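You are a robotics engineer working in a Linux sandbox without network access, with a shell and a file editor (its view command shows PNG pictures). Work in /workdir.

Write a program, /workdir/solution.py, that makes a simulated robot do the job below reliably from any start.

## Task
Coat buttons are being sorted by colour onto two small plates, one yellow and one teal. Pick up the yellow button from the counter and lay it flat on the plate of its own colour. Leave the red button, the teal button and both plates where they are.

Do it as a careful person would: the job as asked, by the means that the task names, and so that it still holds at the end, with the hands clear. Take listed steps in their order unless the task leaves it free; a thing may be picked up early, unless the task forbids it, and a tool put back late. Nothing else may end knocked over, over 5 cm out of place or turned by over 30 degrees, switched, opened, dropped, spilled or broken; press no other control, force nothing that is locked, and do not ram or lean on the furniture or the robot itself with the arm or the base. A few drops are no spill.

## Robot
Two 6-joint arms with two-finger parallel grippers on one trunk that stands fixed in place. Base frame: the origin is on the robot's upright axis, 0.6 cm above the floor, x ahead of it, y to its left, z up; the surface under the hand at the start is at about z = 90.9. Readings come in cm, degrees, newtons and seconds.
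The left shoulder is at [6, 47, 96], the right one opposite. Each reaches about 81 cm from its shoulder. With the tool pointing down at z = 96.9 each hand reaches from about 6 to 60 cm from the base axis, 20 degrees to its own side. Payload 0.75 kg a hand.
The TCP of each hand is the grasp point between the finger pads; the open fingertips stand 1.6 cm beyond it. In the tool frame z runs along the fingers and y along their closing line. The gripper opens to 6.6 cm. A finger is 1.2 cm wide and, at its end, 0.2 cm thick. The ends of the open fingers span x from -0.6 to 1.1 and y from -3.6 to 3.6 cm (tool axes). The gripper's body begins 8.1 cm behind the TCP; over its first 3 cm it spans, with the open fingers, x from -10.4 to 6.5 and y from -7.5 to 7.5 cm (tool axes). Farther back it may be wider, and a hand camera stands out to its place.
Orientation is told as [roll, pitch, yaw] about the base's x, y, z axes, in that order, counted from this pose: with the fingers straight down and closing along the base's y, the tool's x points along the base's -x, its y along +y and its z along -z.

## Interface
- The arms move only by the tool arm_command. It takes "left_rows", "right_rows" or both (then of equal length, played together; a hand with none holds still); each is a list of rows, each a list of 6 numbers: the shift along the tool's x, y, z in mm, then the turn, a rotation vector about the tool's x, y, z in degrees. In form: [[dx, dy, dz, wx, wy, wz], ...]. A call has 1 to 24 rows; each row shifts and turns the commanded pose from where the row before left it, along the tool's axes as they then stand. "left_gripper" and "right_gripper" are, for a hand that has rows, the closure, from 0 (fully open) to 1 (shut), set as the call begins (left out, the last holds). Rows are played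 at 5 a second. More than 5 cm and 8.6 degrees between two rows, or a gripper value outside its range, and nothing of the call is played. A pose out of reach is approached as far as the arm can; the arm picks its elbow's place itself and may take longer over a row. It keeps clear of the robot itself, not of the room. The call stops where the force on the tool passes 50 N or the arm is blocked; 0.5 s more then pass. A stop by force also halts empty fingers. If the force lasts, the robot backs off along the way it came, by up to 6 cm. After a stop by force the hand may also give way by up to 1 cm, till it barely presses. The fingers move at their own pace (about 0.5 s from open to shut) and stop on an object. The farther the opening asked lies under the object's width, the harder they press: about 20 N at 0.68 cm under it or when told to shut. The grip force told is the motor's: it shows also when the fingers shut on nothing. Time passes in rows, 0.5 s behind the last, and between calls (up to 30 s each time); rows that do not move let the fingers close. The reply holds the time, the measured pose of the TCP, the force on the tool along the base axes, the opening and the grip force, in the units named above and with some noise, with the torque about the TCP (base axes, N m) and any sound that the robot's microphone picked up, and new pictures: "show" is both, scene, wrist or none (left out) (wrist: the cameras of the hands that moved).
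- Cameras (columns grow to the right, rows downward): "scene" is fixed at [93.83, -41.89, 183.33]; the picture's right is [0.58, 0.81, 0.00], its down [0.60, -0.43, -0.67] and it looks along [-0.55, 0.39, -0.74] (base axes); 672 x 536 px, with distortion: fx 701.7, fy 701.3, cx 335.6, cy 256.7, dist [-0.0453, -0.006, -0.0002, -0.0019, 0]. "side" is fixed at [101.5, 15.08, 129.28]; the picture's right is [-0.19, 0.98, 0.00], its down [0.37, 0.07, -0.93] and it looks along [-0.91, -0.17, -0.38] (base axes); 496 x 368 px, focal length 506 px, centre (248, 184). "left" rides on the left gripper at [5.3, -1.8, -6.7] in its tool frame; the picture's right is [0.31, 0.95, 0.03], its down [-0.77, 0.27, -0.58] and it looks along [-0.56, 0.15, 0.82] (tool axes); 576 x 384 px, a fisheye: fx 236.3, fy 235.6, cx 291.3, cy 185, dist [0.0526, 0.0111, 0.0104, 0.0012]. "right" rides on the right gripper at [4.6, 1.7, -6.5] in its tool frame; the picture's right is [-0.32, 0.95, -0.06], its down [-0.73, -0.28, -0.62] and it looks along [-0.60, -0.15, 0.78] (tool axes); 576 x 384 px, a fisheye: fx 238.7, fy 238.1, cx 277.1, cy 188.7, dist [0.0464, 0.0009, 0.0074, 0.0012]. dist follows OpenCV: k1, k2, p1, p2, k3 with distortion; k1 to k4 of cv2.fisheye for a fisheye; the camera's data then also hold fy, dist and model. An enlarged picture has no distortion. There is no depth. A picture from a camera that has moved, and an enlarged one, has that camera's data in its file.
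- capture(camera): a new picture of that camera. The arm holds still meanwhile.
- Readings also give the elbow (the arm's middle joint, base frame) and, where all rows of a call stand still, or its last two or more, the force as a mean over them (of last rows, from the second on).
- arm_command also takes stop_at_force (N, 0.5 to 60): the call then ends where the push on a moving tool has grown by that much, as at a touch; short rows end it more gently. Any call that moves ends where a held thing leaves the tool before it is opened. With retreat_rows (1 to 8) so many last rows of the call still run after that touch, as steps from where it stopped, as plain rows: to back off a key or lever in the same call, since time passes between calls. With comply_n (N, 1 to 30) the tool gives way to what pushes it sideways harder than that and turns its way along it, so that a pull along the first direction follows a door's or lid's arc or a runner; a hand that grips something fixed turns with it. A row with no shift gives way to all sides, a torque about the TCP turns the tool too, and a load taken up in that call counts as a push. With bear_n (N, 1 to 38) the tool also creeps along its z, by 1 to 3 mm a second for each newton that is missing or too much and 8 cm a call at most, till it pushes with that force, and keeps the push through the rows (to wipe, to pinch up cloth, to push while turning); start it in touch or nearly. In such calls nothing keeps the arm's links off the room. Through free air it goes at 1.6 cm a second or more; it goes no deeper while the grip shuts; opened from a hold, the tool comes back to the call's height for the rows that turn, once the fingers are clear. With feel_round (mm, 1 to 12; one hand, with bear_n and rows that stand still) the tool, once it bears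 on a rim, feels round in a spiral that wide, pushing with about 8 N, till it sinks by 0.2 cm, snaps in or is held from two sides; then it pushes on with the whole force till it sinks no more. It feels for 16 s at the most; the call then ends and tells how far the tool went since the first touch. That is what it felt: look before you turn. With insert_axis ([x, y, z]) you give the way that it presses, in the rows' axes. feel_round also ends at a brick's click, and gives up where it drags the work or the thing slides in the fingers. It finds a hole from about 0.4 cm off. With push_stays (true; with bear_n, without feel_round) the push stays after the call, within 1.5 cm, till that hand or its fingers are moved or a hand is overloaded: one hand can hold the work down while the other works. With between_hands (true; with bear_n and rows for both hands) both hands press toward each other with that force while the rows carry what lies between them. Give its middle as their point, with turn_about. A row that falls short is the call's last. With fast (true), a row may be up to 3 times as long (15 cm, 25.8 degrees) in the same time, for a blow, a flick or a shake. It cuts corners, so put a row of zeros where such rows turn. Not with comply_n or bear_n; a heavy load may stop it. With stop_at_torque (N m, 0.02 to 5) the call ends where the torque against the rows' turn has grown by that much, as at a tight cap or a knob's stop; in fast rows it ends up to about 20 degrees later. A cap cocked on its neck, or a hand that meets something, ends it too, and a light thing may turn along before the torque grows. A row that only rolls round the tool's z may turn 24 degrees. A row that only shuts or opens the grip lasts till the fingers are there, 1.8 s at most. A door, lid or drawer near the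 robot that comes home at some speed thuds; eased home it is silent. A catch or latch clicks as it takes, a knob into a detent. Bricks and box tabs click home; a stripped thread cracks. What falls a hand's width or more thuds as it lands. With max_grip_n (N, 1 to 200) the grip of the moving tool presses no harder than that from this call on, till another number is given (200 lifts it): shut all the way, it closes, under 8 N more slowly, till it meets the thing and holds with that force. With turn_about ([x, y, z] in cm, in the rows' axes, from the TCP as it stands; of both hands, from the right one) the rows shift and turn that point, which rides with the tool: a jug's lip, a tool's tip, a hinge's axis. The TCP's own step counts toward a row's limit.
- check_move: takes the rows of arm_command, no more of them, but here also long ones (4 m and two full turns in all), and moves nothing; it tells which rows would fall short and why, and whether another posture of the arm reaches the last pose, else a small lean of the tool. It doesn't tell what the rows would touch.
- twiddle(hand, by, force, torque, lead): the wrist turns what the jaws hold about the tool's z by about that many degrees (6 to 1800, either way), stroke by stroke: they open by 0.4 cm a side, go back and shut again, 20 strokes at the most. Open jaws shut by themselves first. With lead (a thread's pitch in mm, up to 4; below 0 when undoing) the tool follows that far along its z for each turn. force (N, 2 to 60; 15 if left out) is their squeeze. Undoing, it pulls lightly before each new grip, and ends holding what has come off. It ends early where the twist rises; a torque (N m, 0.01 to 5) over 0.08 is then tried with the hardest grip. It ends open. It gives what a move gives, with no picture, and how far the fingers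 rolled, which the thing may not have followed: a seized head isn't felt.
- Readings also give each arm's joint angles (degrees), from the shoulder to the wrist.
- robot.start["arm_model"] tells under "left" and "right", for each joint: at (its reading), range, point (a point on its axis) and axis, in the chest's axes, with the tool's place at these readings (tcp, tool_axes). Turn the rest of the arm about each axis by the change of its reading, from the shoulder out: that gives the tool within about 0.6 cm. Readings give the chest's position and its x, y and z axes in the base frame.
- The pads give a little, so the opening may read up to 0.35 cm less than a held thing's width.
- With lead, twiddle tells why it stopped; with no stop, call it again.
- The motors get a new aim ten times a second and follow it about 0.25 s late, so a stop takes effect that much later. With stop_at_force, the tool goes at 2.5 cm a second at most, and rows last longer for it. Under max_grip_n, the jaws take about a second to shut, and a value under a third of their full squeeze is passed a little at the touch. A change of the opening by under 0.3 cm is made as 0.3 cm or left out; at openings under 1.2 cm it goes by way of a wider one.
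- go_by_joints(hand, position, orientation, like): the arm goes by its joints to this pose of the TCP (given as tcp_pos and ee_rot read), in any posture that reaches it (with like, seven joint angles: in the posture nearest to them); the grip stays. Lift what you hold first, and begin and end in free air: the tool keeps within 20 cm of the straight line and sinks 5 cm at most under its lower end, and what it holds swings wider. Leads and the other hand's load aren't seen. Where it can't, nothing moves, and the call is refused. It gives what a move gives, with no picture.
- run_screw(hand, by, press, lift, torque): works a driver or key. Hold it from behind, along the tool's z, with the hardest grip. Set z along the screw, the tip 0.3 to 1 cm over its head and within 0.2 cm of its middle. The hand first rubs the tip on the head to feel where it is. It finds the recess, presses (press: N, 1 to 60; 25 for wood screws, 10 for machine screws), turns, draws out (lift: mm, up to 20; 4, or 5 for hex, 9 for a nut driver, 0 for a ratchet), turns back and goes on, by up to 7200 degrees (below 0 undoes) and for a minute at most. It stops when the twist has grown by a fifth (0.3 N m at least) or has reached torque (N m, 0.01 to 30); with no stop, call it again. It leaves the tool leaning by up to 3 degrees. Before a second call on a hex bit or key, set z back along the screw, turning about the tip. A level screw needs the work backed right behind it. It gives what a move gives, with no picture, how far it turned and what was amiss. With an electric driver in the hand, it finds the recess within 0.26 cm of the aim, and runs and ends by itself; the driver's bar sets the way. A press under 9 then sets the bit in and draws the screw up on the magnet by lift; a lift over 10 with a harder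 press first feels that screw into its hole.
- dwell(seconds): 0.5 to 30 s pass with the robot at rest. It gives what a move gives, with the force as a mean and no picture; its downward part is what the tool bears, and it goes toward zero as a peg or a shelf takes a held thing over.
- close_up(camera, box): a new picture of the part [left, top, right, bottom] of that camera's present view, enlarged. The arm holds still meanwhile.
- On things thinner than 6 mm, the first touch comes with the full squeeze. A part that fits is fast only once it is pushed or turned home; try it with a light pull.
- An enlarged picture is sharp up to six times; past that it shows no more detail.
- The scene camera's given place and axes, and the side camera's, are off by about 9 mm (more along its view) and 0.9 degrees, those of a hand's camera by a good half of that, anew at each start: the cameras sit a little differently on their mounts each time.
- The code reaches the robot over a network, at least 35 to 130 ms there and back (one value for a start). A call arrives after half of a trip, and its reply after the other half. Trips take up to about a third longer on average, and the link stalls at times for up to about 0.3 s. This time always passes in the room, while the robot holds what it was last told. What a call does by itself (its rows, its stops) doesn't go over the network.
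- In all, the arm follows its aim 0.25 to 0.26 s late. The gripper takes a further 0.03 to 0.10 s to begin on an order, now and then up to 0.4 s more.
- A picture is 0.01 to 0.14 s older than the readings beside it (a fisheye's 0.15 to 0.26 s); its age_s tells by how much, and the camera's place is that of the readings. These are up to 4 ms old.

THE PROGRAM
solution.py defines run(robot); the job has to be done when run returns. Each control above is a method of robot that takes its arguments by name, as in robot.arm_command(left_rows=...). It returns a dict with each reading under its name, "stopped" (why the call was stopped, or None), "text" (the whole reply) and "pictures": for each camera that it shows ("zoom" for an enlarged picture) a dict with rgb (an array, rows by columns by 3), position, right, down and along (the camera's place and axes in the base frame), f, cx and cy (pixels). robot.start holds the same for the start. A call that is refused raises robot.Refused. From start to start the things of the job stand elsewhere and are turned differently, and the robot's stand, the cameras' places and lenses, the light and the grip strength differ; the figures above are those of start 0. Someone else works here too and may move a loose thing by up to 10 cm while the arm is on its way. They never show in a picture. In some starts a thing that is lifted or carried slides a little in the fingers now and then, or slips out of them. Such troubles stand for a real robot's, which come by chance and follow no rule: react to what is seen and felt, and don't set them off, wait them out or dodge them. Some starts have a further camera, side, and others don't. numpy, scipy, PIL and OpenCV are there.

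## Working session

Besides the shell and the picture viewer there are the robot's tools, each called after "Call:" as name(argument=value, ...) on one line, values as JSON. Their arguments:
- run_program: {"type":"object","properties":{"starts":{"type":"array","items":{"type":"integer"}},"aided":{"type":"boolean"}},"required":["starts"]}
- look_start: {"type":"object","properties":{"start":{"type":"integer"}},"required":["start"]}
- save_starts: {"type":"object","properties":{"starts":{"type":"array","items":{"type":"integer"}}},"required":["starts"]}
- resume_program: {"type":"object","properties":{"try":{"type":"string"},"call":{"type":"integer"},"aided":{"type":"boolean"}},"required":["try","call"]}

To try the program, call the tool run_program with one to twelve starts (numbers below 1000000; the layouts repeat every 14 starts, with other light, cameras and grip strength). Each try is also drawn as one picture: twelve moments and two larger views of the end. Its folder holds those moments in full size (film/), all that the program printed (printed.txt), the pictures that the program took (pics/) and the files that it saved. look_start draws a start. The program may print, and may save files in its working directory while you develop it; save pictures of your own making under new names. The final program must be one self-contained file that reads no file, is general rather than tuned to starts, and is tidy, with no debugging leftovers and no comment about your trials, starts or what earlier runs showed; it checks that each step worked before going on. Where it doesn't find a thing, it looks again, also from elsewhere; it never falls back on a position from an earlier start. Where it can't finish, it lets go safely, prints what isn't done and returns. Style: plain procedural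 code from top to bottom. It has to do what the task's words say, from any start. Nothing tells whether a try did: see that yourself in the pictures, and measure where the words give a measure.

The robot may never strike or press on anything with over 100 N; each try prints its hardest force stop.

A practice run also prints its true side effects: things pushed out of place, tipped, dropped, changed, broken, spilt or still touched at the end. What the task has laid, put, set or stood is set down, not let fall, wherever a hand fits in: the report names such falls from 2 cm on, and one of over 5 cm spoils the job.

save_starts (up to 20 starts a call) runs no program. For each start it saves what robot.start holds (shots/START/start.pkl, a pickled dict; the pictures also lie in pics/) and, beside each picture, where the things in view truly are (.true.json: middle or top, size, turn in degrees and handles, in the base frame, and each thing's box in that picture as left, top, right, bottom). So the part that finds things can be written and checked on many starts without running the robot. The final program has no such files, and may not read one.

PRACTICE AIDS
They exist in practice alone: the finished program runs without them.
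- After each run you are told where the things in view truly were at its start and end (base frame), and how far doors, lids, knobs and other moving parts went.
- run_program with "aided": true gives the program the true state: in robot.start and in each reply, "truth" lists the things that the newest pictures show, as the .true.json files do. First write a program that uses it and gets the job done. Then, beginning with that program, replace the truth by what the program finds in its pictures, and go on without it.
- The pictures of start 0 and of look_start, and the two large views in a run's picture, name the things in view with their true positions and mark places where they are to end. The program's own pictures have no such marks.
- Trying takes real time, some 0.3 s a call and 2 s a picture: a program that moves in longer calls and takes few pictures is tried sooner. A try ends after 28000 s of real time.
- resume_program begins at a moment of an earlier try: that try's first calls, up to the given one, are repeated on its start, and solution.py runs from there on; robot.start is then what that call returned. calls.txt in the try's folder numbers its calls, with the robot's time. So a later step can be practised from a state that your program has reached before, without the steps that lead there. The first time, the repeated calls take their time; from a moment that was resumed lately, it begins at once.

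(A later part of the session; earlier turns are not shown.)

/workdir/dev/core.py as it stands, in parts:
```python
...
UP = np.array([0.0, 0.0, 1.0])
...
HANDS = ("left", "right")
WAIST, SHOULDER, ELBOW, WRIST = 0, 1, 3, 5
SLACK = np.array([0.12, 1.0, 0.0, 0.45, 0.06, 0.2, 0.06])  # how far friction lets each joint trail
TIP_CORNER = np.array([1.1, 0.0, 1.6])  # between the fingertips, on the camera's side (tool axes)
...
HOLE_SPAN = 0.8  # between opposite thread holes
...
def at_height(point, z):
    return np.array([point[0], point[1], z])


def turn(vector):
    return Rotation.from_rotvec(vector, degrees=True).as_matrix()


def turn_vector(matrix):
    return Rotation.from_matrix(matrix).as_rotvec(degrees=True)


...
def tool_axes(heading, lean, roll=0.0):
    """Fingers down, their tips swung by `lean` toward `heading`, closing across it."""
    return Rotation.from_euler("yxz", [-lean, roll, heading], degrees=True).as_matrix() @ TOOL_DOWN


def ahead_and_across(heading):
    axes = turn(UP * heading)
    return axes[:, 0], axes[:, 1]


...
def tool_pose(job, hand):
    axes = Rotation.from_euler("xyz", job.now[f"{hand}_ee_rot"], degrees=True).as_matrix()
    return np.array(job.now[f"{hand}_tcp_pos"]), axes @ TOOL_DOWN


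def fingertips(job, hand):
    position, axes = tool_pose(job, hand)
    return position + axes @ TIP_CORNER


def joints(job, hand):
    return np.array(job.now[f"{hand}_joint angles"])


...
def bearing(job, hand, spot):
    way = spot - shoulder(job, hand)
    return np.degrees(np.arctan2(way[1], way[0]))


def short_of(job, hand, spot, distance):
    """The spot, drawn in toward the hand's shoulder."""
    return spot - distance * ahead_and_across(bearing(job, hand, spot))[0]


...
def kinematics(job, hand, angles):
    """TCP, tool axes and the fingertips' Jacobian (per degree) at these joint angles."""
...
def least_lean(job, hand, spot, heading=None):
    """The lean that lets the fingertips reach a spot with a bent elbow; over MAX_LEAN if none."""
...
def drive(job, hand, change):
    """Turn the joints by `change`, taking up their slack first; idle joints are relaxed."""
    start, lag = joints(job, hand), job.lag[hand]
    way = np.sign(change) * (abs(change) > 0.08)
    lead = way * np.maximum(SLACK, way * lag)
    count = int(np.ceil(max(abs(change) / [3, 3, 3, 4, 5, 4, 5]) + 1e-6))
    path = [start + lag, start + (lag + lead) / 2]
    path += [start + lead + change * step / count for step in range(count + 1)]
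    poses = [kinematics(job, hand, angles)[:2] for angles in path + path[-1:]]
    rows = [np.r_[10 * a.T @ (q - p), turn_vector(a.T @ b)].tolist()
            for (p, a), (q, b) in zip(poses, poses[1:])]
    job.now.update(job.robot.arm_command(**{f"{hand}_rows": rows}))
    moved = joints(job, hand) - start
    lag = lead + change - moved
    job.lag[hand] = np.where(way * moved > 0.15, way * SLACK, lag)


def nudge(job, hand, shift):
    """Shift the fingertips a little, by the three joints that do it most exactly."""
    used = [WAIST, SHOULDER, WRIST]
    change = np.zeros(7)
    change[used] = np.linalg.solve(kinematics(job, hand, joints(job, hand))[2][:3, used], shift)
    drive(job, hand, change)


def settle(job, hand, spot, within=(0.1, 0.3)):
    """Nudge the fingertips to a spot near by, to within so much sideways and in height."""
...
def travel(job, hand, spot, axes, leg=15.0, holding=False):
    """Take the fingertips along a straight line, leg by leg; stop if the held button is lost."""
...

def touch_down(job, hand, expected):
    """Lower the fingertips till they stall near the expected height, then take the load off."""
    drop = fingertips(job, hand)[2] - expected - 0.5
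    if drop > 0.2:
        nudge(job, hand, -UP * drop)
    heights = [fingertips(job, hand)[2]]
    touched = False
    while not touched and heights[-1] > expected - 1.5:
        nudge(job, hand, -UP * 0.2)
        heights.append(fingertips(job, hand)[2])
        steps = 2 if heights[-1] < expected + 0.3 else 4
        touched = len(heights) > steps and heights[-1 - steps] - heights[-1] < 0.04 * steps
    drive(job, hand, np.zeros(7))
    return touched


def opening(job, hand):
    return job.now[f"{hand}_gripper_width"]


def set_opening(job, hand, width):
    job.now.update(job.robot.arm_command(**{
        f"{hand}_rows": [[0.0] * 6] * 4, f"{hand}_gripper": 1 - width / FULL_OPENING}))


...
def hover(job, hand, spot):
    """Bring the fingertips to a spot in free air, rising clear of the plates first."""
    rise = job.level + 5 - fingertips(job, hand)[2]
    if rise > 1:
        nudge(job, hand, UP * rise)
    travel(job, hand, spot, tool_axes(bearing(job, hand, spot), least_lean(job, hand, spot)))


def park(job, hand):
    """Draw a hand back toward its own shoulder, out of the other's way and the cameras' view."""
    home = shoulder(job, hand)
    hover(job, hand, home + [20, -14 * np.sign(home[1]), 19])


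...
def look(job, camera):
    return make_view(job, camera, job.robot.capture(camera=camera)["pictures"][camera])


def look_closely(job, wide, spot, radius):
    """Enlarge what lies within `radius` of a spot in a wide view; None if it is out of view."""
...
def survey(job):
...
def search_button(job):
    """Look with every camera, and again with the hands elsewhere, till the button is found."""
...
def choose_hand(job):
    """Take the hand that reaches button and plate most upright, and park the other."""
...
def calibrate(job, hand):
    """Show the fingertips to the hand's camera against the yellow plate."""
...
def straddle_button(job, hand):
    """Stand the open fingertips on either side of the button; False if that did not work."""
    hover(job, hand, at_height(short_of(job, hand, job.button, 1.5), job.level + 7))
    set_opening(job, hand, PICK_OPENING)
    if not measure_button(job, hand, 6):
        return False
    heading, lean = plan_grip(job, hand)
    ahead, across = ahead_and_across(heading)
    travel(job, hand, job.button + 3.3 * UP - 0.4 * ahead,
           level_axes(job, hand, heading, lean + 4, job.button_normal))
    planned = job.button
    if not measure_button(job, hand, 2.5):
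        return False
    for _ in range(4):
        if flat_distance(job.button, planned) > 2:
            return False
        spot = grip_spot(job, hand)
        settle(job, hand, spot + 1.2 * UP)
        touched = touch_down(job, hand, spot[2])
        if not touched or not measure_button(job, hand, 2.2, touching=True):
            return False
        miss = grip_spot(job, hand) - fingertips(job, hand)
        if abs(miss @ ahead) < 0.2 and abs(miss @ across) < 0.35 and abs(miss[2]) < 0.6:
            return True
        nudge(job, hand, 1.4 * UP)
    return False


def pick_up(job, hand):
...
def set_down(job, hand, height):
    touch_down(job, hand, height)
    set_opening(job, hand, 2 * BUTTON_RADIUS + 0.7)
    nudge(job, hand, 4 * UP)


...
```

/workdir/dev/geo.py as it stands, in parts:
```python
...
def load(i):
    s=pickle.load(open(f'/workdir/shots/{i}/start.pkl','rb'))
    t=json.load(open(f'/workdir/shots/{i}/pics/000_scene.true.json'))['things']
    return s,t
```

```bash
cd /workdir && cat > dev/k.py <<'EOF'
import sys,pickle,numpy as np
sys.path.insert(0,'dev')
from core import *
np.set_printoptions(precision=2,suppress=True,linewidth=220,formatter={'float':lambda x:'%6.2f'%x})
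def ik(job,h,p,A,q):
    for _ in range(30):
        P,F,J=kinematics(job,h,q)
        miss=np.r_[p+A@TIP_CORNER-P-F@TIP_CORNER,turn_vector(A@F.T)]
        J=J.copy(); J[:,2]=0
        s=np.linalg.pinv(J)@miss; q=q+s/max(1,abs(s).max()/10)
    return q
if __name__=='__main__':
    L=pickle.load(open(sys.argv[1]+'/log.pkl','rb'))
    job=SimpleNamespace(now=dict(L[0][3]))
    print(job.now['arm_model']['right'])
    aim={h:tool_pose(job,h) for h in HANDS}
    for i,(n,tag,k,r) in enumerate(L):
        if n!='arm_command': continue
        h='left' if 'left_rows' in k else 'right'
        q0=joints(job,h)
        job.now.update(r)
        p,A=aim[h]
        for row in np.array(k[h+'_rows']): p=p+A@row[:3]/10; A=A@turn(row[3:])
        aim[h]=p,A
        q=joints(job,h); P,F,_=kinematics(job,h,q); Pm,Fm=tool_pose(job,h)
        qm=ik(job,h,Pm,Fm,q); qc=ik(job,h,p,A,q); s=[0,1,3,4,5,6]
        print('%3d %-10s'%(i,tag.split('/')[-1][:10]),'dq',(q-q0)[s],'lag',(qc-qm)[s],'ikerr',(qm-q)[s])
EOF
python3 dev/k.py runs/005_start9
```

```text
{'at': [60.09, 14.49, 0.0, 64.21, 0.02, 102.01, 60.06], 'range': [[-175.0, 175.0], [-104.0, 70.0], [0.0, 0.0], [2.0, 178.0], [-175.0, 175.0], [-105.0, 126.0], [-175.0, 175.0]], 'point': [[6.0, -47.0, -4.81], [6.0, -47.0, 0.0], [6.0, -47.0, 0.0], [12.62, -35.49, 27.55], [22.4, -18.49, 31.47], [27.29, -9.99, 33.43], [27.22, -10.11, 22.96]], 'axis': [[0.0, 0.0, 1.0], [-0.8668, 0.4986, 0.0], [0.0, 0.0, 0.0], [-0.8668, 0.4986, 0.0], [0.489, 0.85, 0.1959], [-0.8669, 0.4986, 0.0004], [-0.0066, -0.0107, -0.9999]], 'slides': [False, False, False, False, False, False, False], 'tcp': [27.16, -10.21, 13.46], 'tool_axes': [[-1.0, 0.0002, 0.0058], [0.0001, 0.9999, -0.0107], [-0.0058, -0.0107, -0.9999]]}
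  4 travel     dq [ -9.00 -17.80  15.90  -0.70   0.40 -26.60] lag [  0.07  -1.02   0.24  -0.26   0.29  -0.05] ikerr [ -0.06   0.04  -0.08   0.06   0.05  -0.02]
  5 travel     dq [-16.80 -13.70   5.70   1.20   5.40 -33.90] lag [  0.83  -0.74   0.37  -0.60   0.24   0.50] ikerr [  0.08   0.10  -0.03  -0.03  -0.01  -0.00]
  6 set_openin dq [  0.00   0.00   0.00   0.00   0.00   0.00] lag [  0.01  -0.01   0.02   0.00  -0.01   0.01] ikerr [ -0.01  -0.06   0.12  -0.00  -0.08  -0.05]
  7 travel     dq [ -8.40   8.20  -9.20  -1.10  -2.30 -30.60] lag [  0.06   0.56  -0.21  -0.15  -0.41  -0.13] ikerr [  0.04  -0.04   0.12  -0.07  -0.12  -0.03]
  8 travel     dq [ -7.30  11.40 -16.40   1.30   0.70 -29.40] lag [  0.06   0.32   0.08  -0.23  -0.22  -0.29] ikerr [  0.06   0.03  -0.04  -0.01   0.04  -0.05]
 11 travel     dq [ 10.50   0.90   5.80   0.20 -13.40   0.30] lag [  0.27   0.09   1.17  -0.15  -0.84   0.10] ikerr [ -0.00   0.04  -0.04  -0.02   0.03   0.02]
 12 travel     dq [  9.10   7.10  -5.50  -0.80  -9.00  -0.40] lag [  0.15   0.47  -0.19  -0.01  -0.68  -0.08] ikerr [  0.02   0.01  -0.11  -0.02   0.14   0.06]
 13 set_openin dq [  0.00   0.00   0.00   0.00   0.00   0.00] lag [  0.12   0.48  -0.21  -0.00  -0.57  -0.11] ikerr [  0.05   0.00  -0.09  -0.03   0.03   0.09]
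 17 travel     dq [ -1.50   0.00   6.30   0.40 -12.60  -0.10] lag [ -0.21  -2.03   1.04   0.45  -1.17  -0.13] ikerr [ -0.01   0.05  -0.11   0.00   0.10   0.05]
 20 settle     dq [ -0.20   2.20   0.70   0.20  -1.90   0.10] lag [ -0.13   0.69  -0.48   0.10   0.10   0.02] ikerr [ -0.01  -0.04  -0.05   0.09   0.03  -0.09]
 21 touch_down dq [  0.00   0.40   0.20   0.40   0.10  -0.10] lag [  0.01   0.61   0.06   0.05   0.18   0.07] ikerr [ -0.03   0.01  -0.06  -0.06  -0.01   0.06]
 22 touch_down dq [  0.00   0.20   0.40   0.30   0.20   0.00] lag [  0.04   0.66  -0.27   0.04   0.16   0.09] ikerr [ -0.06  -0.07   0.08   0.05  -0.08  -0.06]
 23 touch_down dq [ -0.10   0.00   0.00   0.20   0.00  -0.20] lag [  0.09   0.81   0.20   0.16   0.32   0.30] ikerr [ -0.00  -0.04   0.03   0.03  -0.05  -0.07]
 24 touch_down dq [ -0.10   0.00   0.00   0.20   0.00  -0.20] lag [  0.08   1.04   0.12   0.10   0.34   0.29] ikerr [  0.02  -0.10   0.12   0.09  -0.08  -0.06]
 25 touch_down dq [  0.00   0.00  -0.10   0.20   0.30  -0.20] lag [ -0.03  -0.34   0.24   0.21   0.07   0.30] ikerr [  0.02  -0.05   0.04  -0.02  -0.04  -0.07]
 28 straddle_b dq [  0.00  -0.10  -0.60   0.30   1.60  -0.20] lag [ -0.05  -2.65   0.82   0.10  -0.87   0.19] ikerr [  0.02   0.12  -0.15  -0.01   0.09   0.04]
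 29 settle     dq [ -0.30  -1.30   0.00   0.10  -3.00   0.30] lag [ -0.17  -1.95   0.15   0.30  -0.31  -0.16] ikerr [ -0.07   0.02   0.03   0.00  -0.01  -0.12]
 30 settle     dq [  0.00   0.60  -0.30   0.30   1.50   0.00] lag [ -0.06   0.20   0.33   0.13  -0.53   0.12] ikerr [ -0.06  -0.04   0.14  -0.03  -0.06  -0.09]
 31 settle     dq [ -0.10   0.10   0.00   0.00  -0.80   0.10] lag [ -0.26   0.26   0.35   0.35  -0.82  -0.09] ikerr [  0.03   0.05  -0.18   0.05   0.17   0.01]
 32 settle     dq [ -0.20   0.00   0.40   0.20   0.10   0.10] lag [ -0.18   0.59  -0.33   0.22   0.16  -0.09] ikerr [  0.01  -0.07   0.10  -0.01  -0.10   0.01]
 33 touch_down dq [  0.00   0.70  -0.20   0.30  -0.30  -0.10] lag [ -0.03   0.36   0.51   0.06  -0.51   0.20] ikerr [ -0.01   0.12  -0.19   0.04   0.10  -0.07]
 34 touch_down dq [  0.00   0.20   0.00   0.00   0.00   0.00] lag [ -0.05   0.39   0.31   0.37  -0.29   0.08] ikerr [  0.01   0.07  -0.19   0.04   0.05  -0.05]
 35 touch_down dq [  0.00   0.40  -0.10   0.20   0.20   0.00] lag [ -0.05   0.27   0.32   0.20  -0.49   0.05] ikerr [  0.02  -0.03  -0.10   0.01   0.05  -0.02]
 36 touch_down dq [  0.00   0.00  -0.10   0.10   0.00   0.00] lag [ -0.06   0.39   0.34   0.34  -0.34  -0.02] ikerr [  0.02   0.04  -0.12  -0.03   0.10   0.05]
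 37 touch_down dq [  0.00   0.20  -0.40   0.10   0.30   0.00] lag [ -0.02   0.47   0.46   0.31  -0.56   0.05] ikerr [ -0.02  -0.05   0.06  -0.00   0.02  -0.03]
 38 touch_down dq [  0.00   0.00  -0.80   0.10   0.80   0.00] lag [ -0.01  -0.54   0.85   0.31  -0.91   0.08] ikerr [ -0.03  -0.05   0.08  -0.01  -0.11  -0.06]
 41 straddle_b dq [  0.00  -0.10  -0.40   0.30   0.80   0.00] lag [ -0.04  -2.81   0.71   0.04  -0.67   0.09] ikerr [ -0.02   0.01  -0.12   0.06   0.04  -0.06]
 42 settle     dq [ -0.30  -1.70  -0.10   0.30   0.90  -0.10] lag [ -0.13  -2.25   0.44   0.17   0.13   0.10] ikerr [ -0.02   0.07  -0.04  -0.06   0.09   0.01]
 43 settle     dq [  0.00   0.00   0.10   0.30   0.90   0.00] lag [  0.03   0.35   0.47   0.08  -0.01   0.03] ikerr [ -0.06   0.08  -0.22   0.04   0.16  -0.01]
 44 settle     dq [ -0.10   0.60   0.00   0.40   0.10  -0.10] lag [ -0.10   0.47   0.54   0.06  -0.28   0.12] ikerr [ -0.03   0.01  -0.18  -0.04   0.08  -0.01]
 45 settle     dq [ -0.10   0.30   0.00   0.10   0.00   0.20] lag [ -0.18   0.35   0.42   0.30  -0.36  -0.04] ikerr [  0.01  -0.04  -0.05   0.02  -0.00  -0.15]
 46 settle     dq [ -0.20   0.00  -0.30   0.30   0.20   0.00] lag [ -0.09  -1.76   0.53   0.09  -0.66   0.01] ikerr [ -0.02  -0.10   0.11   0.03  -0.02  -0.00]
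 47 touch_down dq [  0.00   0.90  -0.40   0.40   0.70   0.00] lag [  0.05  -0.05   0.85  -0.01  -0.86   0.00] ikerr [ -0.03   0.03  -0.07   0.03   0.03   0.01]
 48 touch_down dq [  0.00   0.10  -0.40   0.20   0.70   0.00] lag [  0.07   0.03   0.82   0.18  -0.78   0.03] ikerr [ -0.04   0.03  -0.03   0.04  -0.01  -0.02]
 49 touch_down dq [  0.00   0.20  -0.50   0.20   0.60   0.10] lag [  0.05   0.03   0.80   0.23  -0.66  -0.07] ikerr [ -0.03   0.01   0.09  -0.01  -0.04  -0.01]
 50 touch_down dq [  0.00   0.30  -0.40   0.10   0.70   0.00] lag [  0.04  -0.06   0.76   0.34  -0.75  -0.03] ikerr [ -0.01  -0.02   0.03  -0.02  -0.05   0.04]
 51 touch_down dq [  0.00   0.00   0.00   0.00   0.00   0.00] lag [  0.04   0.13   0.36   0.44  -0.05  -0.03] ikerr [ -0.01  -0.02   0.03  -0.02  -0.05   0.04]
 52 touch_down dq [  0.00   0.00   0.00   0.00   0.40   0.10] lag [  0.03  -0.98   0.27   0.44  -0.31  -0.06] ikerr [ -0.01  -0.09   0.11  -0.02  -0.16  -0.03]
 55 straddle_b dq [  0.00  -1.00  -0.40   0.20   0.60   0.10] lag [  0.02  -2.26   0.62   0.20  -0.18  -0.02] ikerr [ -0.03  -0.10   0.13   0.02  -0.08  -0.07]
 56 settle     dq [ -0.40   0.00  -0.40   0.40  -1.20   0.00] lag [ -0.06   0.00   0.57   0.01  -0.49   0.09] ikerr [ -0.03  -0.13   0.12   0.02  -0.06  -0.07]
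 57 settle     dq [ -0.10   0.00   0.10   0.40   0.10  -0.10] lag [ -0.10   0.34   0.22   0.16   0.19   0.03] ikerr [  0.01  -0.03  -0.04  -0.12  -0.02   0.08]
 58 settle     dq [ -0.10   0.90  -1.00   0.30   1.60   0.00] lag [ -0.06  -0.26   1.31   0.04  -1.18   0.12] ikerr [ -0.06   0.06  -0.03   0.10   0.10  -0.11]
 59 settle     dq [ -0.20   0.00  -0.10   0.30  -1.60  -0.10] lag [ -0.08  -2.62   0.96   0.28  -0.67   0.01] ikerr [ -0.00   0.11  -0.18  -0.13   0.07   0.07]
 60 settle     dq [ -0.10   0.00  -0.20   0.20   1.40   0.10] lag [  0.07  -1.50   0.98   0.25  -0.39  -0.14] ikerr [  0.05   0.06  -0.10  -0.00   0.14   0.02]
 61 touch_down dq [  0.00   0.10   0.20   0.10   0.10   0.00] lag [  0.04   0.25   0.53   0.33  -0.68   0.01] ikerr [  0.02  -0.00  -0.07   0.02   0.07  -0.03]
 62 touch_down dq [  0.00   0.20   0.00   0.20   0.20   0.00] lag [  0.02   0.13   0.83   0.25  -0.72  -0.07] ikerr [  0.04   0.10  -0.18  -0.00   0.06   0.05]
 63 touch_down dq [  0.00   0.20   0.00   0.20   0.00   0.00] lag [  0.04   0.33   0.40   0.22  -0.33   0.04] ikerr [  0.02  -0.11   0.24   0.03  -0.14  -0.06]
 64 touch_down dq [  0.00   0.20   0.00   0.20   0.10   0.00] lag [  0.03   0.20   0.65   0.32  -0.55   0.03] ikerr [  0.03   0.01  -0.01  -0.07  -0.02  -0.05]
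 65 touch_down dq [  0.00   0.30   0.00   0.10   0.10   0.00] lag [  0.02   0.16   0.61   0.34  -0.57  -0.04] ikerr [  0.04  -0.06   0.03   0.01   0.00   0.02]
 66 touch_down dq [  0.00   0.60  -0.60   0.20   0.60   0.00] lag [  0.03  -0.26   1.28   0.23  -1.03  -0.06] ikerr [  0.04  -0.05  -0.05   0.02  -0.03   0.04]
 67 touch_down dq [  0.00   0.00  -0.10   0.00   0.10   0.00] lag [  0.04  -0.09   0.71   0.39  -0.57   0.03] ikerr [  0.02  -0.05   0.04   0.06  -0.01  -0.06]
 68 touch_down dq [  0.00   0.00   0.10   0.20  -0.10   0.00] lag [  0.05   0.12   0.44   0.21  -0.40   0.01] ikerr [  0.02  -0.07   0.11   0.04   0.03  -0.03]
 69 touch_down dq [  0.00   0.00  -0.50   0.00   0.50   0.00] lag [  0.05  -1.30   1.14   0.40  -0.94   0.05] ikerr [  0.01  -0.03   0.03   0.06  -0.02  -0.08]
 72 straddle_b dq [  0.10  -1.00  -0.20   0.20   0.50   0.00] lag [ -0.03  -2.66   0.92   0.26  -0.55  -0.03] ikerr [ -0.04  -0.00   0.01  -0.01  -0.04  -0.00]
 75 hover      dq [  0.00  -3.80   0.00   0.20   0.00   0.00] lag [  0.04  -2.55   1.08   0.25  -0.47  -0.04] ikerr [ -0.03   0.01  -0.15   0.00   0.09  -0.01]
 76 travel     dq [  2.30  -2.70   1.40  -9.10   1.10   0.40] lag [  0.17  -2.22   0.68  -0.01  -0.00   0.09] ikerr [  0.03  -0.04  -0.01   0.05  -0.01  -0.07]
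 77 set_openin dq [  0.00   0.00   0.00   0.00   0.00   0.00] lag [  0.17  -2.21   0.65  -0.01   0.02   0.10] ikerr [  0.03  -0.05   0.02   0.05  -0.03  -0.07]
 81 travel     dq [  0.20   1.00   2.10   0.10  -4.20  -0.10] lag [  0.14   0.06   1.28   0.16  -1.25  -0.13] ikerr [ -0.04  -0.04   0.08   0.09  -0.10  -0.08]
 84 settle     dq [ -0.20   3.30   0.00   0.10  -1.00   0.00] lag [ -0.05   0.17   0.59  -0.05  -0.84  -0.01] ikerr [ -0.03  -0.09   0.08   0.05  -0.16  -0.02]
 85 touch_down dq [  0.00   0.50   0.00  -0.10  -0.20   0.10] lag [  0.05   0.19   0.80   0.15  -0.76  -0.07] ikerr [ -0.02   0.06  -0.16   0.04   0.14  -0.07]
 86 touch_down dq [  0.00   0.00   0.00   0.00  -0.30   0.00] lag [  0.07   0.34   0.83   0.05  -0.62   0.05] ikerr [ -0.03   0.10  -0.19   0.05   0.13  -0.08]
 87 touch_down dq [  0.00   0.30   0.00   0.00   0.00   0.00] lag [  0.07   0.23   0.76   0.05  -0.86   0.05] ikerr [ -0.03   0.10  -0.14   0.05   0.07  -0.08]
 88 touch_down dq [  0.00   0.00   0.10   0.00  -0.40   0.00] lag [  0.08   0.53   0.52   0.04  -0.34   0.07] ikerr [ -0.05  -0.01  -0.01   0.05  -0.05  -0.10]
 89 touch_down dq [  0.00   0.40   0.00   0.00  -0.20   0.00] lag [  0.09   0.32   0.73   0.04  -0.66   0.07] ikerr [ -0.05  -0.01  -0.14   0.06   0.08  -0.10]
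 90 touch_down dq [  0.00   0.10   0.00   0.00  -0.20   0.00] lag [  0.07   0.35   0.65   0.05  -0.63   0.06] ikerr [ -0.04   0.05  -0.06   0.05   0.05  -0.09]
 91 touch_down dq [  0.00   0.20   0.00   0.00  -0.10   0.00] lag [  0.07   0.36   0.72   0.05  -0.73   0.05] ikerr [ -0.03   0.03  -0.15   0.05   0.06  -0.08]
 92 touch_down dq [  0.00   0.10   0.10   0.00  -0.40   0.00] lag [  0.06   0.39   0.71   0.05  -0.46   0.05] ikerr [ -0.03   0.09  -0.24   0.05   0.09  -0.08]
 93 touch_down dq [  0.00   0.40   0.00   0.00  -0.10   0.00] lag [  0.08   0.20   0.76   0.04  -0.83   0.07] ikerr [ -0.05   0.07  -0.21   0.06   0.17  -0.10]
 94 touch_down dq [  0.00   0.10   0.00   0.00  -0.40   0.00] lag [  0.05   0.32   0.65   0.10  -0.48  -0.07] ikerr [ -0.02   0.04  -0.12  -0.00   0.11   0.04]
 95 touch_down dq [  0.00   0.20   0.00   0.00   0.10   0.00] lag [  0.06   0.27   0.80   0.09  -0.99  -0.06] ikerr [ -0.02   0.11  -0.33   0.00   0.16   0.03]
 96 touch_down dq [  0.00   0.00   0.00   0.00  -0.30   0.00] lag [  0.07   0.55   0.57   0.09  -0.45  -0.05] ikerr [ -0.03  -0.01  -0.05   0.01  -0.01   0.02]
 97 touch_down dq [  0.00   0.00   0.00   0.00   0.00   0.00] lag [  0.07   0.74   0.56   0.09  -0.74  -0.05] ikerr [ -0.04   0.04  -0.14   0.01   0.04   0.01]
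 98 touch_down dq [  0.00   0.00   0.00   0.00  -0.20   0.00] lag [  0.04  -0.60   0.50   0.10  -0.49  -0.07] ikerr [ -0.01  -0.08   0.08  -0.00  -0.06   0.04]
101 set_openin dq [  0.00   0.00   0.00   0.10   0.00   0.00] lag [  0.06  -0.68   0.68  -0.02  -0.69  -0.01] ikerr [ -0.03   0.00  -0.10   0.01   0.13  -0.02]
102 settle     dq [  0.00  -2.00  -0.10   0.00   0.70   0.00] lag [  0.05  -2.80   0.88  -0.00  -0.84  -0.03] ikerr [ -0.01  -0.02   0.03  -0.00   0.04  -0.00]
103 settle     dq [  0.00  -1.20   0.30   0.00  -0.80   0.00] lag [ -0.01  -2.63   0.61   0.03  -0.72  -0.08] ikerr [  0.03  -0.04  -0.02  -0.03  -0.01   0.04]
105 travel     dq [ -4.30  -6.20  11.00   0.40  -4.80  -0.10] lag [  0.04  -2.08   0.46  -0.29  -0.52   0.39] ikerr [ -0.02   0.02  -0.06   0.01   0.08  -0.04]
106 travel     dq [ -4.10  -3.20   5.60  -0.40  -2.20   0.70] lag [ -0.20  -2.17   0.82  -0.04  -0.91   0.02] ikerr [  0.00  -0.02   0.05   0.04  -0.10  -0.12]
107 travel     dq [ -5.10  -2.70   4.90   1.20  -2.70  -1.30] lag [  0.02  -2.19   0.87  -0.48  -0.74   0.29] ikerr [ -0.03   0.02   0.01   0.02   0.01  -0.03]
108 travel     dq [ -4.60  -1.90   3.30  -0.60  -1.20   0.20] lag [ -0.04  -1.92   0.31  -0.24  -0.34   0.15] ikerr [  0.01   0.02   0.03   0.01  -0.01  -0.06]
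111 travel     dq [  0.10  -2.20   3.60   0.40  -1.30  -0.20] lag [  0.34  -2.03   0.57  -0.35  -0.45   0.15] ikerr [ -0.01  -0.03   0.07   0.07   0.01  -0.08]
113 travel     dq [ -0.80   2.10  -4.20  -0.20   1.60   0.00] lag [ -0.12   0.33  -0.15  -0.31  -0.04   0.13] ikerr [  0.03  -0.00  -0.04  -0.04   0.08  -0.01]
115 touch_down dq [  0.00   2.70   0.00   0.20   0.10   0.00] lag [  0.04   0.35   0.33  -0.46  -0.27   0.19] ikerr [ -0.02   0.00  -0.08  -0.02   0.02  -0.09]
116 touch_down dq [  0.00   0.00   0.00   0.00   0.00   0.00] lag [  0.05   0.48   0.40  -0.27  -0.31   0.20] ikerr [ -0.03   0.07  -0.14  -0.01   0.12  -0.10]
117 touch_down dq [  0.00   0.30   0.00   0.00   0.00   0.00] lag [  0.05   0.51   0.20  -0.27  -0.15   0.21] ikerr [ -0.03  -0.06   0.05  -0.01  -0.04  -0.10]
118 touch_down dq [  0.00   0.10   0.00   0.00   0.00   0.00] lag [  0.04   0.51   0.32  -0.26  -0.26   0.19] ikerr [ -0.02   0.04  -0.06  -0.02   0.07  -0.09]
119 touch_down dq [  0.00   0.00   0.00   0.00   0.00   0.00] lag [  0.04   0.71   0.32  -0.26  -0.26   0.19] ikerr [ -0.02   0.04  -0.06  -0.02   0.07  -0.09]
120 touch_down dq [  0.00   0.00   0.00   0.00   0.00   0.00] lag [  0.04   0.91   0.31  -0.26  -0.26   0.19] ikerr [ -0.03   0.06  -0.09  -0.01   0.08  -0.10]
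121 touch_down dq [  0.00   0.00  -0.10   0.00   0.10  -0.20] lag [  0.06  -0.61   0.35  -0.32  -0.25   0.32] ikerr [ -0.04   0.07  -0.02   0.04  -0.01  -0.03]
122 set_openin dq [  0.00   0.00   0.00   0.10   0.00   0.00] lag [  0.06  -0.62   0.37  -0.39  -0.25   0.27] ikerr [ -0.03   0.07  -0.02   0.01  -0.01   0.04]
123 set_down   dq [  0.00  -3.40   0.00   0.00   0.70   0.00] lag [  0.09  -2.12   0.30  -0.38  -0.08   0.06] ikerr [ -0.03  -0.03  -0.04  -0.01   0.02   0.05]
124 travel     dq [  0.20   5.10 -27.30  -1.40  37.50   0.80] lag [  0.27   0.18   0.20  -0.40  -0.07   0.00] ikerr [ -0.01   0.04  -0.07  -0.02   0.06   0.04]
```

```bash
cd /workdir && python3 - <<'EOF'
s=open('dev/core.py').read()
s=s.replace("""    lag = lead + change - moved
    job.lag[hand] = np.where(way * moved > 0.15, way * SLACK, lag)
""","""    job.lag[hand] = np.where(way * moved > 0.15, way * SLACK, abs(way) * (lead + change - moved))
""")
open('dev/core.py','w').write(s)
EOF
cat > dev/exp5.py <<'EOF'

def td(job,hand,spot,step,gain,relax):
    hs=[fingertips(job,hand)[2]]
    for i in range(14):
        tips=fingertips(job,hand); miss=spot-tips
        g=gain if tips[2]>spot[2]+0.25 else 0
        nudge(job,hand,at_height(miss*g,-step))
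        hs.append(fingertips(job,hand)[2])
        if len(hs)>3 and np.ptp(hs[-4:])<0.12: break
    a=fingertips(job,hand)
    if relax==1: drive(job,hand,np.zeros(7))
    if relax==0.5:
        job.lag[hand][SHOULDER]-=0.8; drive(job,hand,np.zeros(7)); job.lag[hand][SHOULDER]=0.8
    return a,hs
def experiment(robot):
    job = SimpleNamespace(robot=robot, now=dict(robot.start), hand=None, mount={}, hole_span=HOLE_SPAN,
        lag={hand: np.zeros(7) for hand in HANDS}, tilt={hand: np.eye(3) for hand in HANDS})
    job.level=92.5
    rng=np.random.default_rng(0)
    park(job,'left'); hand='right'
    out=open('res.txt','w')
    for base in ([30,-14],[30,-4],[30,4.5],[28,11]):
      for rep in range(4):
        for step,gain,relax in ((0.3,0,1),(0.3,0.7,0.5),(0.3,0.7,0)):
            spot=np.r_[base+rng.uniform(-.5,.5,2),job.level]
            hover(job,hand,at_height(short_of(job,hand,spot,1.5)+rng.uniform(-2,2,3),job.level+7))
            set_opening(job,hand,3.6)
            hd=bearing(job,hand,spot); lean=least_lean(job,hand,spot); ah,ac=ahead_and_across(hd); M=np.array([ah,ac,UP])
            travel(job,hand,spot+3.7*UP+np.r_[rng.uniform(-.3,.3,2),0],tool_axes(hd,lean+4))
            r0=job.now[hand+'_ee_rot'][0]; n0=len(_LOG)
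            settle(job,hand,spot+1.2*UP); s=fingertips(job,hand); n1=len(_LOG)
            a,hs=td(job,hand,spot,step,gain,relax); b=fingertips(job,hand)
            set_opening(job,hand,2.2); c=fingertips(job,hand)
            job.level=a[2]
            print(lean,gain,relax,'n',n1-n0,'settle',M@(s-spot),'land',M@(a-spot),'relax',M@(b-a),'close',M@(c-b),'roll',r0,job.now[hand+'_ee_rot'][0],'dz',np.diff(hs),file=out,flush=True)
EOF
cat dev/core.py dev/exp5.py dev/tail.py > solution.py; python3 -c "
import json
for s in (3,4,5,8,10,11):
    print(s,[(t['name'],t.get('middle') or t.get('top')) for t in (lambda d:d if isinstance(d,list) else d.get('things',d))(json.load(open(f'/workdir/shots/{s}/pics/000_scene.true.json')))])
"
```

```text
3 [('coat button', None), ('used plate', None), ('small plate', None), ('coat button', None), ('slow cooker dial', None), ('slow cooker lid', None), ('slow cooker', None), ('dishwasher program dial', None), ('coat button', None), ('faucet spout', None), ('dishcloth', None)]
4 [('coat button', None), ('used plate', None), ('coat button', None), ('small plate', None), ('coat button', None), ('slow cooker dial', None), ('dishwasher program dial', None), ('dishwasher start button', None), ('slow cooker lid', None), ('slow cooker', None)]
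5 [('coat button', None), ('used plate', None), ('coat button', None), ('small plate', None), ('coat button', None), ('slow cooker dial', None), ('slow cooker lid', None), ('slow cooker', None)]
8 [('coat button', None), ('used plate', None), ('coat button', None), ('slow cooker dial', None), ('small plate', None), ('coat button', None), ('slow cooker lid', None), ('dishwasher start button', None), ('slow cooker', None), ('dishwasher program dial', None)]
10 [('coat button', None), ('used plate', None), ('coat button', None), ('dishwasher program dial', None), ('small plate', None), ('coat button', None), ('slow cooker dial', None), ('slow cooker lid', None), ('slow cooker', None)]
11 [('coat button', None), ('used plate', None), ('coat button', None), ('small plate', None), ('slow cooker dial', None), ('dishwasher program dial', None), ('coat button', None), ('dishwasher start button', None), ('slow cooker lid', None), ('slow cooker', None)]
```

```bash
cd /workdir && python3 -c "
import json
def L(s):
    d=json.load(open(f'/workdir/shots/{s}/pics/000_scene.true.json')); return d if isinstance(d,list) else d.get('things',d)
print(L(3)[0])
for s in range(14):
    print(s,[(t['name'][:6],[round(x) for x in [v for k,v in t.items() if isinstance(v,list) and len(v)==3][0]]) for t in L(s) if t['name'] in('coat button','used plate','small plate','dishcloth')])
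"
```

```text
{'name': 'coat button', 'centre': [34.0, 19.8, 91.3], 'size': [2.3, 2.3, 0.4], 'yaw': -165.0, 'tilt': 0, 'foot_top_z': [91.1, 91.5], 'box': [510, 315, 524, 327]}
0 [('coat b', [33, 8, 91]), ('used p', [47, 3, 92]), ('coat b', [41, -9, 91]), ('small ', [51, 27, 92]), ('coat b', [51, 27, 92])]
1 [('coat b', [33, 14, 93]), ('used p', [50, 7, 93]), ('coat b', [41, -6, 93]), ('small ', [56, 28, 93]), ('coat b', [56, 28, 93])]
2 [('coat b', [39, 1, 91]), ('used p', [52, 11, 92]), ('coat b', [43, -3, 91]), ('small ', [53, 33, 92]), ('coat b', [53, 33, 92])]
3 [('coat b', [34, 20, 91]), ('used p', [50, 5, 92]), ('small ', [55, 28, 92]), ('coat b', [55, 28, 92]), ('coat b', [40, -6, 91]), ('dishcl', [68, -45, 100])]
4 [('coat b', [33, 9, 91]), ('used p', [48, 9, 92]), ('coat b', [42, -5, 91]), ('small ', [56, 30, 92]), ('coat b', [56, 30, 92])]
5 [('coat b', [33, -1, 91]), ('used p', [45, 11, 92]), ('coat b', [38, -4, 91]), ('small ', [54, 30, 92]), ('coat b', [54, 30, 91])]
6 [('coat b', [39, -3, 92]), ('used p', [50, 2, 93]), ('coat b', [42, -9, 92]), ('small ', [55, 26, 93]), ('coat b', [55, 26, 93])]
7 [('coat b', [34, 13, 93]), ('used p', [50, 12, 94]), ('small ', [50, 40, 94]), ('coat b', [50, 40, 93]), ('coat b', [40, 3, 93])]
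8 [('coat b', [35, 16, 92]), ('used p', [49, 10, 92]), ('coat b', [40, -6, 92]), ('small ', [52, 30, 92]), ('coat b', [52, 30, 92])]
9 [('coat b', [36, 10, 93]), ('used p', [49, -6, 93]), ('coat b', [38, -13, 93]), ('small ', [54, 21, 93]), ('coat b', [54, 21, 93])]
10 [('coat b', [37, 16, 91]), ('used p', [50, 10, 92]), ('coat b', [43, -1, 91]), ('small ', [58, 34, 92]), ('coat b', [58, 34, 92])]
11 [('coat b', [37, 9, 91]), ('used p', [51, 7, 92]), ('coat b', [42, -8, 91]), ('small ', [52, 28, 92]), ('coat b', [52, 28, 91])]
12 [('coat b', [38, 2, 91]), ('used p', [54, 7, 92]), ('coat b', [43, -6, 91]), ('small ', [59, 28, 92]), ('coat b', [59, 28, 92])]
13 [('coat b', [32, 24, 92]), ('used p', [48, 10, 93]), ('coat b', [40, -2, 92]), ('small ', [54, 33, 93]), ('coat b', [54, 33, 92])]
```

```bash
cd /workdir && sed -i 's/(\[30,-14\],\[30,-4\],\[30,4.5\],\[28,11\])/([33,-12],[34,-3],[35,3],[37,7])/' dev/exp5.py && cat dev/core.py dev/exp5.py dev/tail.py > solution.py
```

```text
(no output)
```

Call:
run_program(starts=[1], aided=true)

```text
start 1: the program ran to its end; ended at 1058 s after 723 calls; force stops 0; side effects: none; picture: runs/006_start1/film.png
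truly, at the start (base frame, cm): coat button middle [32.7, 14.3, 92.6], turned 50.0 degrees; used plate middle [50.5, 7.4, 93.4], turned -87.0 degrees; coat button middle [40.6, -6.3, 92.6], turned 88.0 degrees; slow cooker dial middle [36.9, 48.7, 98.4], turned to 0.0 degrees (shut 0.0, open 150.0); small plate middle [55.8, 28.2, 93.4], turned 88.0 degrees; coat button middle [55.8, 28.2, 93.1], turned 88.0 degrees; dishwasher program dial middle [30.1, 16.3, 81.1], turned to 0.0 degrees (shut 0.0, open 240.0); slow cooker lid middle [51.2, 53.4, 113.0], turned -72.0 degrees; slow cooker middle [51.1, 53.4, 101.7], turned -72.0 degrees
truly, at the end (base frame, cm): coat button middle [32.7, 14.3, 92.6], turned 50.0 degrees; used plate middle [50.5, 7.4, 93.4], turned -87.0 degrees; coat button middle [40.6, -6.3, 92.6], turned 88.0 degrees; slow cooker dial middle [36.9, 48.7, 98.4], turned to 0.0 degrees (shut 0.0, open 150.0); small plate middle [55.8, 28.2, 93.4], turned 88.0 degrees; coat button middle [55.8, 28.2, 93.1], turned 88.0 degrees; slow cooker lid middle [51.2, 53.4, 113.0], turned -72.0 degrees; slow cooker middle [51.1, 53.4, 101.7], turned -72.0 degrees
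truly, parts that move: slow cooker dial turns from 0 (shut) to 150 (open) degrees: 0 at the start, 0 to 0 on the way, 0 at the end; dishwasher program dial turns from 0 (shut) to 240 (open) degrees: 0 at the start, 0 to 0 on the way, 0 at the end
```

```bash
cd /workdir && sort -k2,3 -k1,1n -s runs/006_start1/res.txt | sed 's/  */ /g; s/\[ /[/g; s/0\./\./g'
```

```text
3 0 1 n 3 settle [-.08 .02 1.18] land [-.05 .01 -.06] relax [-.01 -. -.01] close [.08 -.04 -. ] roll .0 -.1 dz [-.1 -.49 -.06 -.55 -.04 . . ]
3 0 1 n 1 settle [.02 -.01 1.42] land [-.01 .14 .02] relax [-. . -.02] close [.09 -.06 .01] roll -.3 .0 dz [-.18 -.53 -.32 -.24 -.12 -. . ]
3 0 1 n 3 settle [-.01 -.02 1.3 ] land [.1 -.14 -. ] relax [-. -. -.02] close [. -.05 .01] roll .0 -.2 dz [-.42 -.13 -.31 -.34 -.09 . . ]
3 0 1 n 1 settle [-.05 -.05 1.08] land [-.03 -.04 .01] relax [. . -.01] close [.04 -.09 -. ] roll -.1 -.2 dz [-.28 -.23 -.28 -.27 . . . ]
3 0 1 n 1 settle [-.06 -.06 1.27] land [.02 -.09 -. ] relax [.01 .01 -.01] close [.06 -.08 .06] roll .0 -.2 dz [-.19 -.08 -.41 -.32 -.26 -.01 -.01 .01]
3 0 1 n 2 settle [-.02 .03 1. ] land [-.08 .05 . ] relax [-.01 -. -.01] close [.07 -.19 -.03] roll -.5 -.6 dz [-.05 -.27 -.49 -.16 -.05 .01 .01]
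3 0 1 n 2 settle [-.09 .04 1.12] land [-.04 .03 -. ] relax [-. -. -.01] close [.05 -.06 .01] roll -.1 -.2 dz [-.23 -.51 -.32 -.05 -.02 . ]
3 0 1 n 2 settle [.03 .05 1.22] land [-.02 .07 -.02] relax [. . .] close [.03 -.06 -.05] roll .0 -.1 dz [-.26 -.18 -.5 -.02 -.27 -.01 . . ]
7 0 1 n 2 settle [-.05 .08 .94] land [.05 .07 -.01] relax [-. . -.02] close [.03 -.13 -.01] roll -.1 -.1 dz [-.26 -.56 -.06 -.09 -. .01]
7 0 1 n 1 settle [. -.01 1.24] land [.14 -.02 -. ] relax [-.02 . -.02] close [.01 -.47 -.01] roll .1 -.4 dz [-.04 -.21 -.47 -.5 . -.01 -.01]
7 0 1 n 1 settle [.04 -.02 1.33] land [.09 -.02 -. ] relax [.02 -.01 -.02] close [.15 -.13 .01] roll -.2 -.3 dz [-.19 -.43 -.46 -.02 -.23 . . . ]
8 0 1 n 3 settle [.04 .06 1. ] land [.15 -.02 -.09] relax [.06 -.03 .32] close [-.01 -.06 . ] roll -.2 -.3 dz [-.08 -.2 -.3 -.37 -.13 -.01 . . ]
19 0 1 n 1 settle [.05 .04 1.16] land [.19 -.01 . ] relax [.01 .01 -.02] close [-.01 .05 .07] roll -.1 .1 dz [-.16 -.62 -.05 -.27 -.06 . . ]
19 0 1 n 2 settle [-.03 -.03 1.09] land [.06 -.09 -.02] relax [.08 .1 .22] close [.01 -.09 -.09] roll .4 .0 dz [-.51 -.28 -.31 -. . -.01]
20 0 1 n 5 settle [-.17 .03 .99] land [-.07 .14 -.17] relax [-.01 . -.01] close [.02 .05 -.02] roll .0 .1 dz [-.35 -.24 -.6 .01 . .02]
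20 0 1 n 3 settle [.07 -.02 1.25] land [-.27 .06 -.04] relax [-.01 .01 -. ] close [-.03 -.05 .02] roll .0 -.1 dz [-.63 -.32 -.33 . -.01 . ]
3 .7 0 n 2 settle [.07 .05 1.17] land [.13 .04 . ] relax [. . .] close [-.01 -.65 -.06] roll -.1 -.7 dz [-.22 -.37 -.27 -.17 -.14 . . . ]
3 .7 0 n 1 settle [.02 -. 1.28] land [.05 -.03 . ] relax [. . .] close [-.01 -.53 -.05] roll -.2 -.9 dz [-.37 -.42 -.26 -.21 -.01 . -.01]
3 .7 0 n 1 settle [.01 -. 1.39] land [.04 . . ] relax [. . .] close [-. -.52 -.06] roll -.2 -.8 dz [-.39 -.32 -.28 -.28 -.1 . . ]
3 .7 0 n 1 settle [-.08 . 1.18] land [.01 .02 -.03] relax [. . .] close [-.01 -.54 -.03] roll .0 -.6 dz [-.32 -.29 -.27 -.28 -.04 . . ]
3 .7 0 n 4 settle [-.06 -.07 1.15] land [-.01 -.07 -.01] relax [. . .] close [-.02 -.48 -.02] roll -.1 -.7 dz [-.09 -.24 -.27 -.33 -.23 .01 -.01 . ]
3 .7 0 n 3 settle [.03 .04 1.25] land [.08 -.01 .01] relax [. . .] close [-.02 -.52 -.07] roll .1 -.4 dz [-.26 -.28 -.47 -.22 . -. . ]
3 .7 0 n 2 settle [.07 .05 1.22] land [-.04 .01 -.01] relax [. . .] close [.03 -.48 -.05] roll .1 -.5 dz [-.16 -.38 . -.68 . . . ]
3 .7 0 n 2 settle [.02 -.05 1.08] land [.05 -.08 -.02] relax [. . .] close [-.05 -.48 -.01] roll -.1 -.7 dz [-.32 -.29 -.31 -.1 -.07 . -. ]
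7 .7 0 n 4 settle [.01 .01 .99] land [-. .04 .08] relax [. . .] close [-.01 -.47 -.06] roll .1 -.5 dz [-.29 -.21 -.33 -.09 -. . ]
7 .7 0 n 4 settle [-.06 .01 .92] land [-. .03 .01] relax [. . .] close [-.01 -.49 -.06] roll -.2 -.6 dz [-.23 -.33 -.28 -.08 . .01]
8 .7 0 n 2 settle [.01 -.06 1.16] land [-.03 -.07 .01] relax [. . .] close [-. -.46 -.04] roll .1 -.5 dz [-.28 -.4 -.34 -.13 -.01 .01 . ]
8 .7 0 n 1 settle [.05 -.03 1.48] land [-. -.04 -.01] relax [. . .] close [.01 -.49 -.03] roll .0 -.6 dz [-.54 -.2 -.18 -.28 -.3 -.01 .01 -. ]
18 .7 0 n 4 settle [.07 -.05 1.07] land [. .05 .05] relax [. . .] close [-.01 -.46 -.09] roll .1 -.3 dz [-.1 -.35 -.21 -.26 -.11 . . ]
19 .7 0 n 2 settle [-.05 .03 1.23] land [-. -.03 .03] relax [. . .] close [.03 -.46 -.07] roll .1 -.4 dz [-.62 -.02 -.25 -.31 -.01 .01 . ]
19 .7 0 n 3 settle [. -.01 .96] land [.11 -.01 -.03] relax [. . .] close [-.01 -.47 -.02] roll .2 -.3 dz [-. -.62 -.09 -.19 -.07 -.01 . ]
19 .7 0 n 5 settle [-.11 -.11 1.26] land [.06 .02 -.03] relax [. . .] close [-. -.41 -.03] roll .0 -.4 dz [-.07 -.21 -.48 -.4 -.14 -.01 -. .01]
3 .7 .5 n 1 settle [-.03 -.03 1.18] land [.03 .07 -.04] relax [-.01 -. -.01] close [.02 -.12 .02] roll .1 -.1 dz [-.4 -.14 -.39 -.28 -. . . ]
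3 .7 .5 n 1 settle [.02 -.08 1.26] land [.06 -.05 -.01] relax [. . -.01] close [-. -.52 -.04] roll -.1 -.7 dz [-.24 -.25 -.27 -.25 -.25 . . . ]
3 .7 .5 n 1 settle [.05 .04 1.29] land [. -.05 -.01] relax [. . .] close [.02 -.09 -.03] roll .0 -.1 dz [-.22 -.37 -.31 -.34 -.05 . . ]
3 .7 .5 n 1 settle [-.05 .03 1.17] land [.01 .04 .02] relax [.01 -.01 -.01] close [.05 -.1 -.01] roll .1 -.2 dz [-.18 -.43 -.12 -.41 -.02 . . ]
3 .7 .5 n 1 settle [.02 .07 1.48] land [.1 -.04 -. ] relax [.02 -.01 -.01] close [-. -.07 .02] roll -.3 -.3 dz [-.15 -.24 -.61 -.1 -.33 -.05 . . ]
3 .7 .5 n 3 settle [.06 -.03 1.12] land [-.04 -.04 -.01] relax [-.01 . . ] close [-.01 -.07 . ] roll -.2 -.3 dz [.02 -.29 -.08 -.38 -.29 -.1 -.01 . ]
3 .7 .5 n 5 settle [-.09 .05 1.21] land [.04 -.06 .02] relax [-. . -.01] close [.02 . .04] roll .0 .1 dz [-.1 -.53 -.2 -.34 . . . ]
3 .7 .5 n 5 settle [-.12 . 1.35] land [-.03 -.03 .01] relax [.01 -.01 -.01] close [.09 .04 -.02] roll .0 .0 dz [-.27 -.12 -.37 .01 -.55 -.05 . . ]
7 .7 .5 n 3 settle [.06 .02 1.05] land [-.03 -.01 -.04] relax [. -.01 -.01] close [-.02 -.38 -.02] roll -.2 -.5 dz [-.5 -.46 -.13 . . . ]
8 .7 .5 n 2 settle [-.06 -.05 1.23] land [.03 .04 . ] relax [-. .01 .01] close [-.02 -.32 -.01] roll .0 -.4 dz [-.31 -.31 -.3 -.3 . . -.02]
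8 .7 .5 n 1 settle [.06 .04 1.1 ] land [-.02 .04 -.02] relax [-. . -.01] close [-. -.52 -.05] roll .1 .0 dz [-.24 -.04 -.36 -.29 -.19 . . . ]
8 .7 .5 n 3 settle [-.08 -. 1.02] land [-.04 -.01 -.01] relax [.03 . -.01] close [.01 .13 .02] roll -.2 .2 dz [-.21 -. -.27 -.23 -.29 -. -.01 . ]
18 .7 .5 n 1 settle [.02 .04 1.36] land [.04 -.04 .01] relax [-. .01 . ] close [.05 -.08 .1 ] roll .0 .0 dz [-.26 -.48 -.26 -.33 -. -.02 . ]
18 .7 .5 n 1 settle [-.02 .05 1.22] land [.04 -.06 .04] relax [-.01 -. . ] close [.02 -.05 -.02] roll -.1 .0 dz [-.22 -.46 -.25 -.22 -.01 -.01 -. ]
19 .7 .5 n 4 settle [.06 .03 1.24] land [.11 .03 -.02] relax [-. -. .] close [-.04 -.04 -.01] roll -.1 -.1 dz [-.77 -.25 -.02 -.21 -.02 .02 -.01]
20 .7 .5 n 1 settle [-.06 .02 1.28] land [-.11 -.02 -.02] relax [. .03 -.01] close [.05 -.08 .1 ] roll .4 .1 dz [-.42 -.04 -.59 -.26 . . -. ]
```

```bash
cd /workdir && python3 - <<'EOF'
import re
s=open('dev/core.py').read()
a=s.index('def touch_down'); b=s.index('def opening')
s=s[:a]+'''def touch_down(job, hand, spot):
    """Lower the fingertips toward a spot till they stall, and leave them resting without load."""
    heights = []
    for _ in range(24):
        miss = spot - fingertips(job, hand)
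        if miss[2] > 1.5:
            break
        steering = 0.7 if miss[2] < -0.25 else 0.0
        nudge(job, hand, at_height(steering * miss, min(miss[2] + 0.8, -0.3)))
        heights.append(fingertips(job, hand)[2])
        if len(heights) > 3 and np.ptp(heights[-4:]) < 0.12:
            drive(job, hand, np.zeros(7))
            if fingertips(job, hand)[2] < heights[-1] + 0.08:
                return True
            heights = []
    return False


'''+s[b:]
s=s.replace("touched = touch_down(job, hand, spot[2])","touched = touch_down(job, hand, spot)")
s=s.replace("""    touch_down(job, hand, height)
""","""    touch_down(job, hand, at_height(fingertips(job, hand), height))
""")
open('dev/core.py','w').write(s)
import json,glob
for f in sorted(glob.glob('shots/*/pics/000_scene.true.json')):
    d=json.load(open(f)); d=d if isinstance(d,list) else d.get('things',d)
    print([t['tilt'] for t in d if t['name']=='coat button'],end=' ')
EOF
cat > dev/exp6.py <<'EOF'

def mkjob(robot):
    job = SimpleNamespace(robot=robot, now=dict(robot.start), hand=None, mount={}, hole_span=HOLE_SPAN,
        lag={hand: np.zeros(7) for hand in HANDS}, tilt={hand: np.eye(3) for hand in HANDS})
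    job.level=92; return job
def experiment(robot):
    job=mkjob(robot); survey(job); search_button(job); choose_hand(job); h=job.hand; calibrate(job,h)
    pick_up(job,h)
    nudge(job,h,6*UP)
    travel(job,h,np.array([50,18,112.]),tool_axes(-20,60))
    travel(job,h,np.array([62,15,118.]),tool_axes(-10,100))
    look_closely(job,look(job,'side'),fingertips(job,h),3)
    travel(job,h,np.array([50,18,112.]),tool_axes(-20,60))
    hover(job,h,job.button+4*UP)
    set_down(job,h,job.level)
EOF
cat dev/core.py dev/exp6.py dev/tail.py > solution.py
```

```text
[0, 0, 0] [0, 0, 0] [0, 0, 0] [0, 0, 0] [0, 0, 0] [0, 0, 0] [0, 0, 0] [0, 0, 0] [0, 0, 0] [0, 0, 0] [0, 0, 0] [0, 0, 0] [0, 0, 0] [0, 0, 0] [0, 0, 0] [0, 0, 0] [0, 0, 0] [0, 0, 0] [0, 0, 0] [0, 0, 0] [0, 0, 0] [0, 0, 0] [0, 0, 0] [0, 0, 0] [0, 0, 0] [0, 0, 0] [0, 0, 0] [0, 0, 0] [0, 0, 0] [0, 0, 0] [0, 0, 0] [0, 0, 0] [0, 0, 0] [0, 0, 0] [0, 0, 0] [0, 0, 0] [0, 0, 0] [0, 0, 0] [0, 0, 0] [0, 0, 0] 
```

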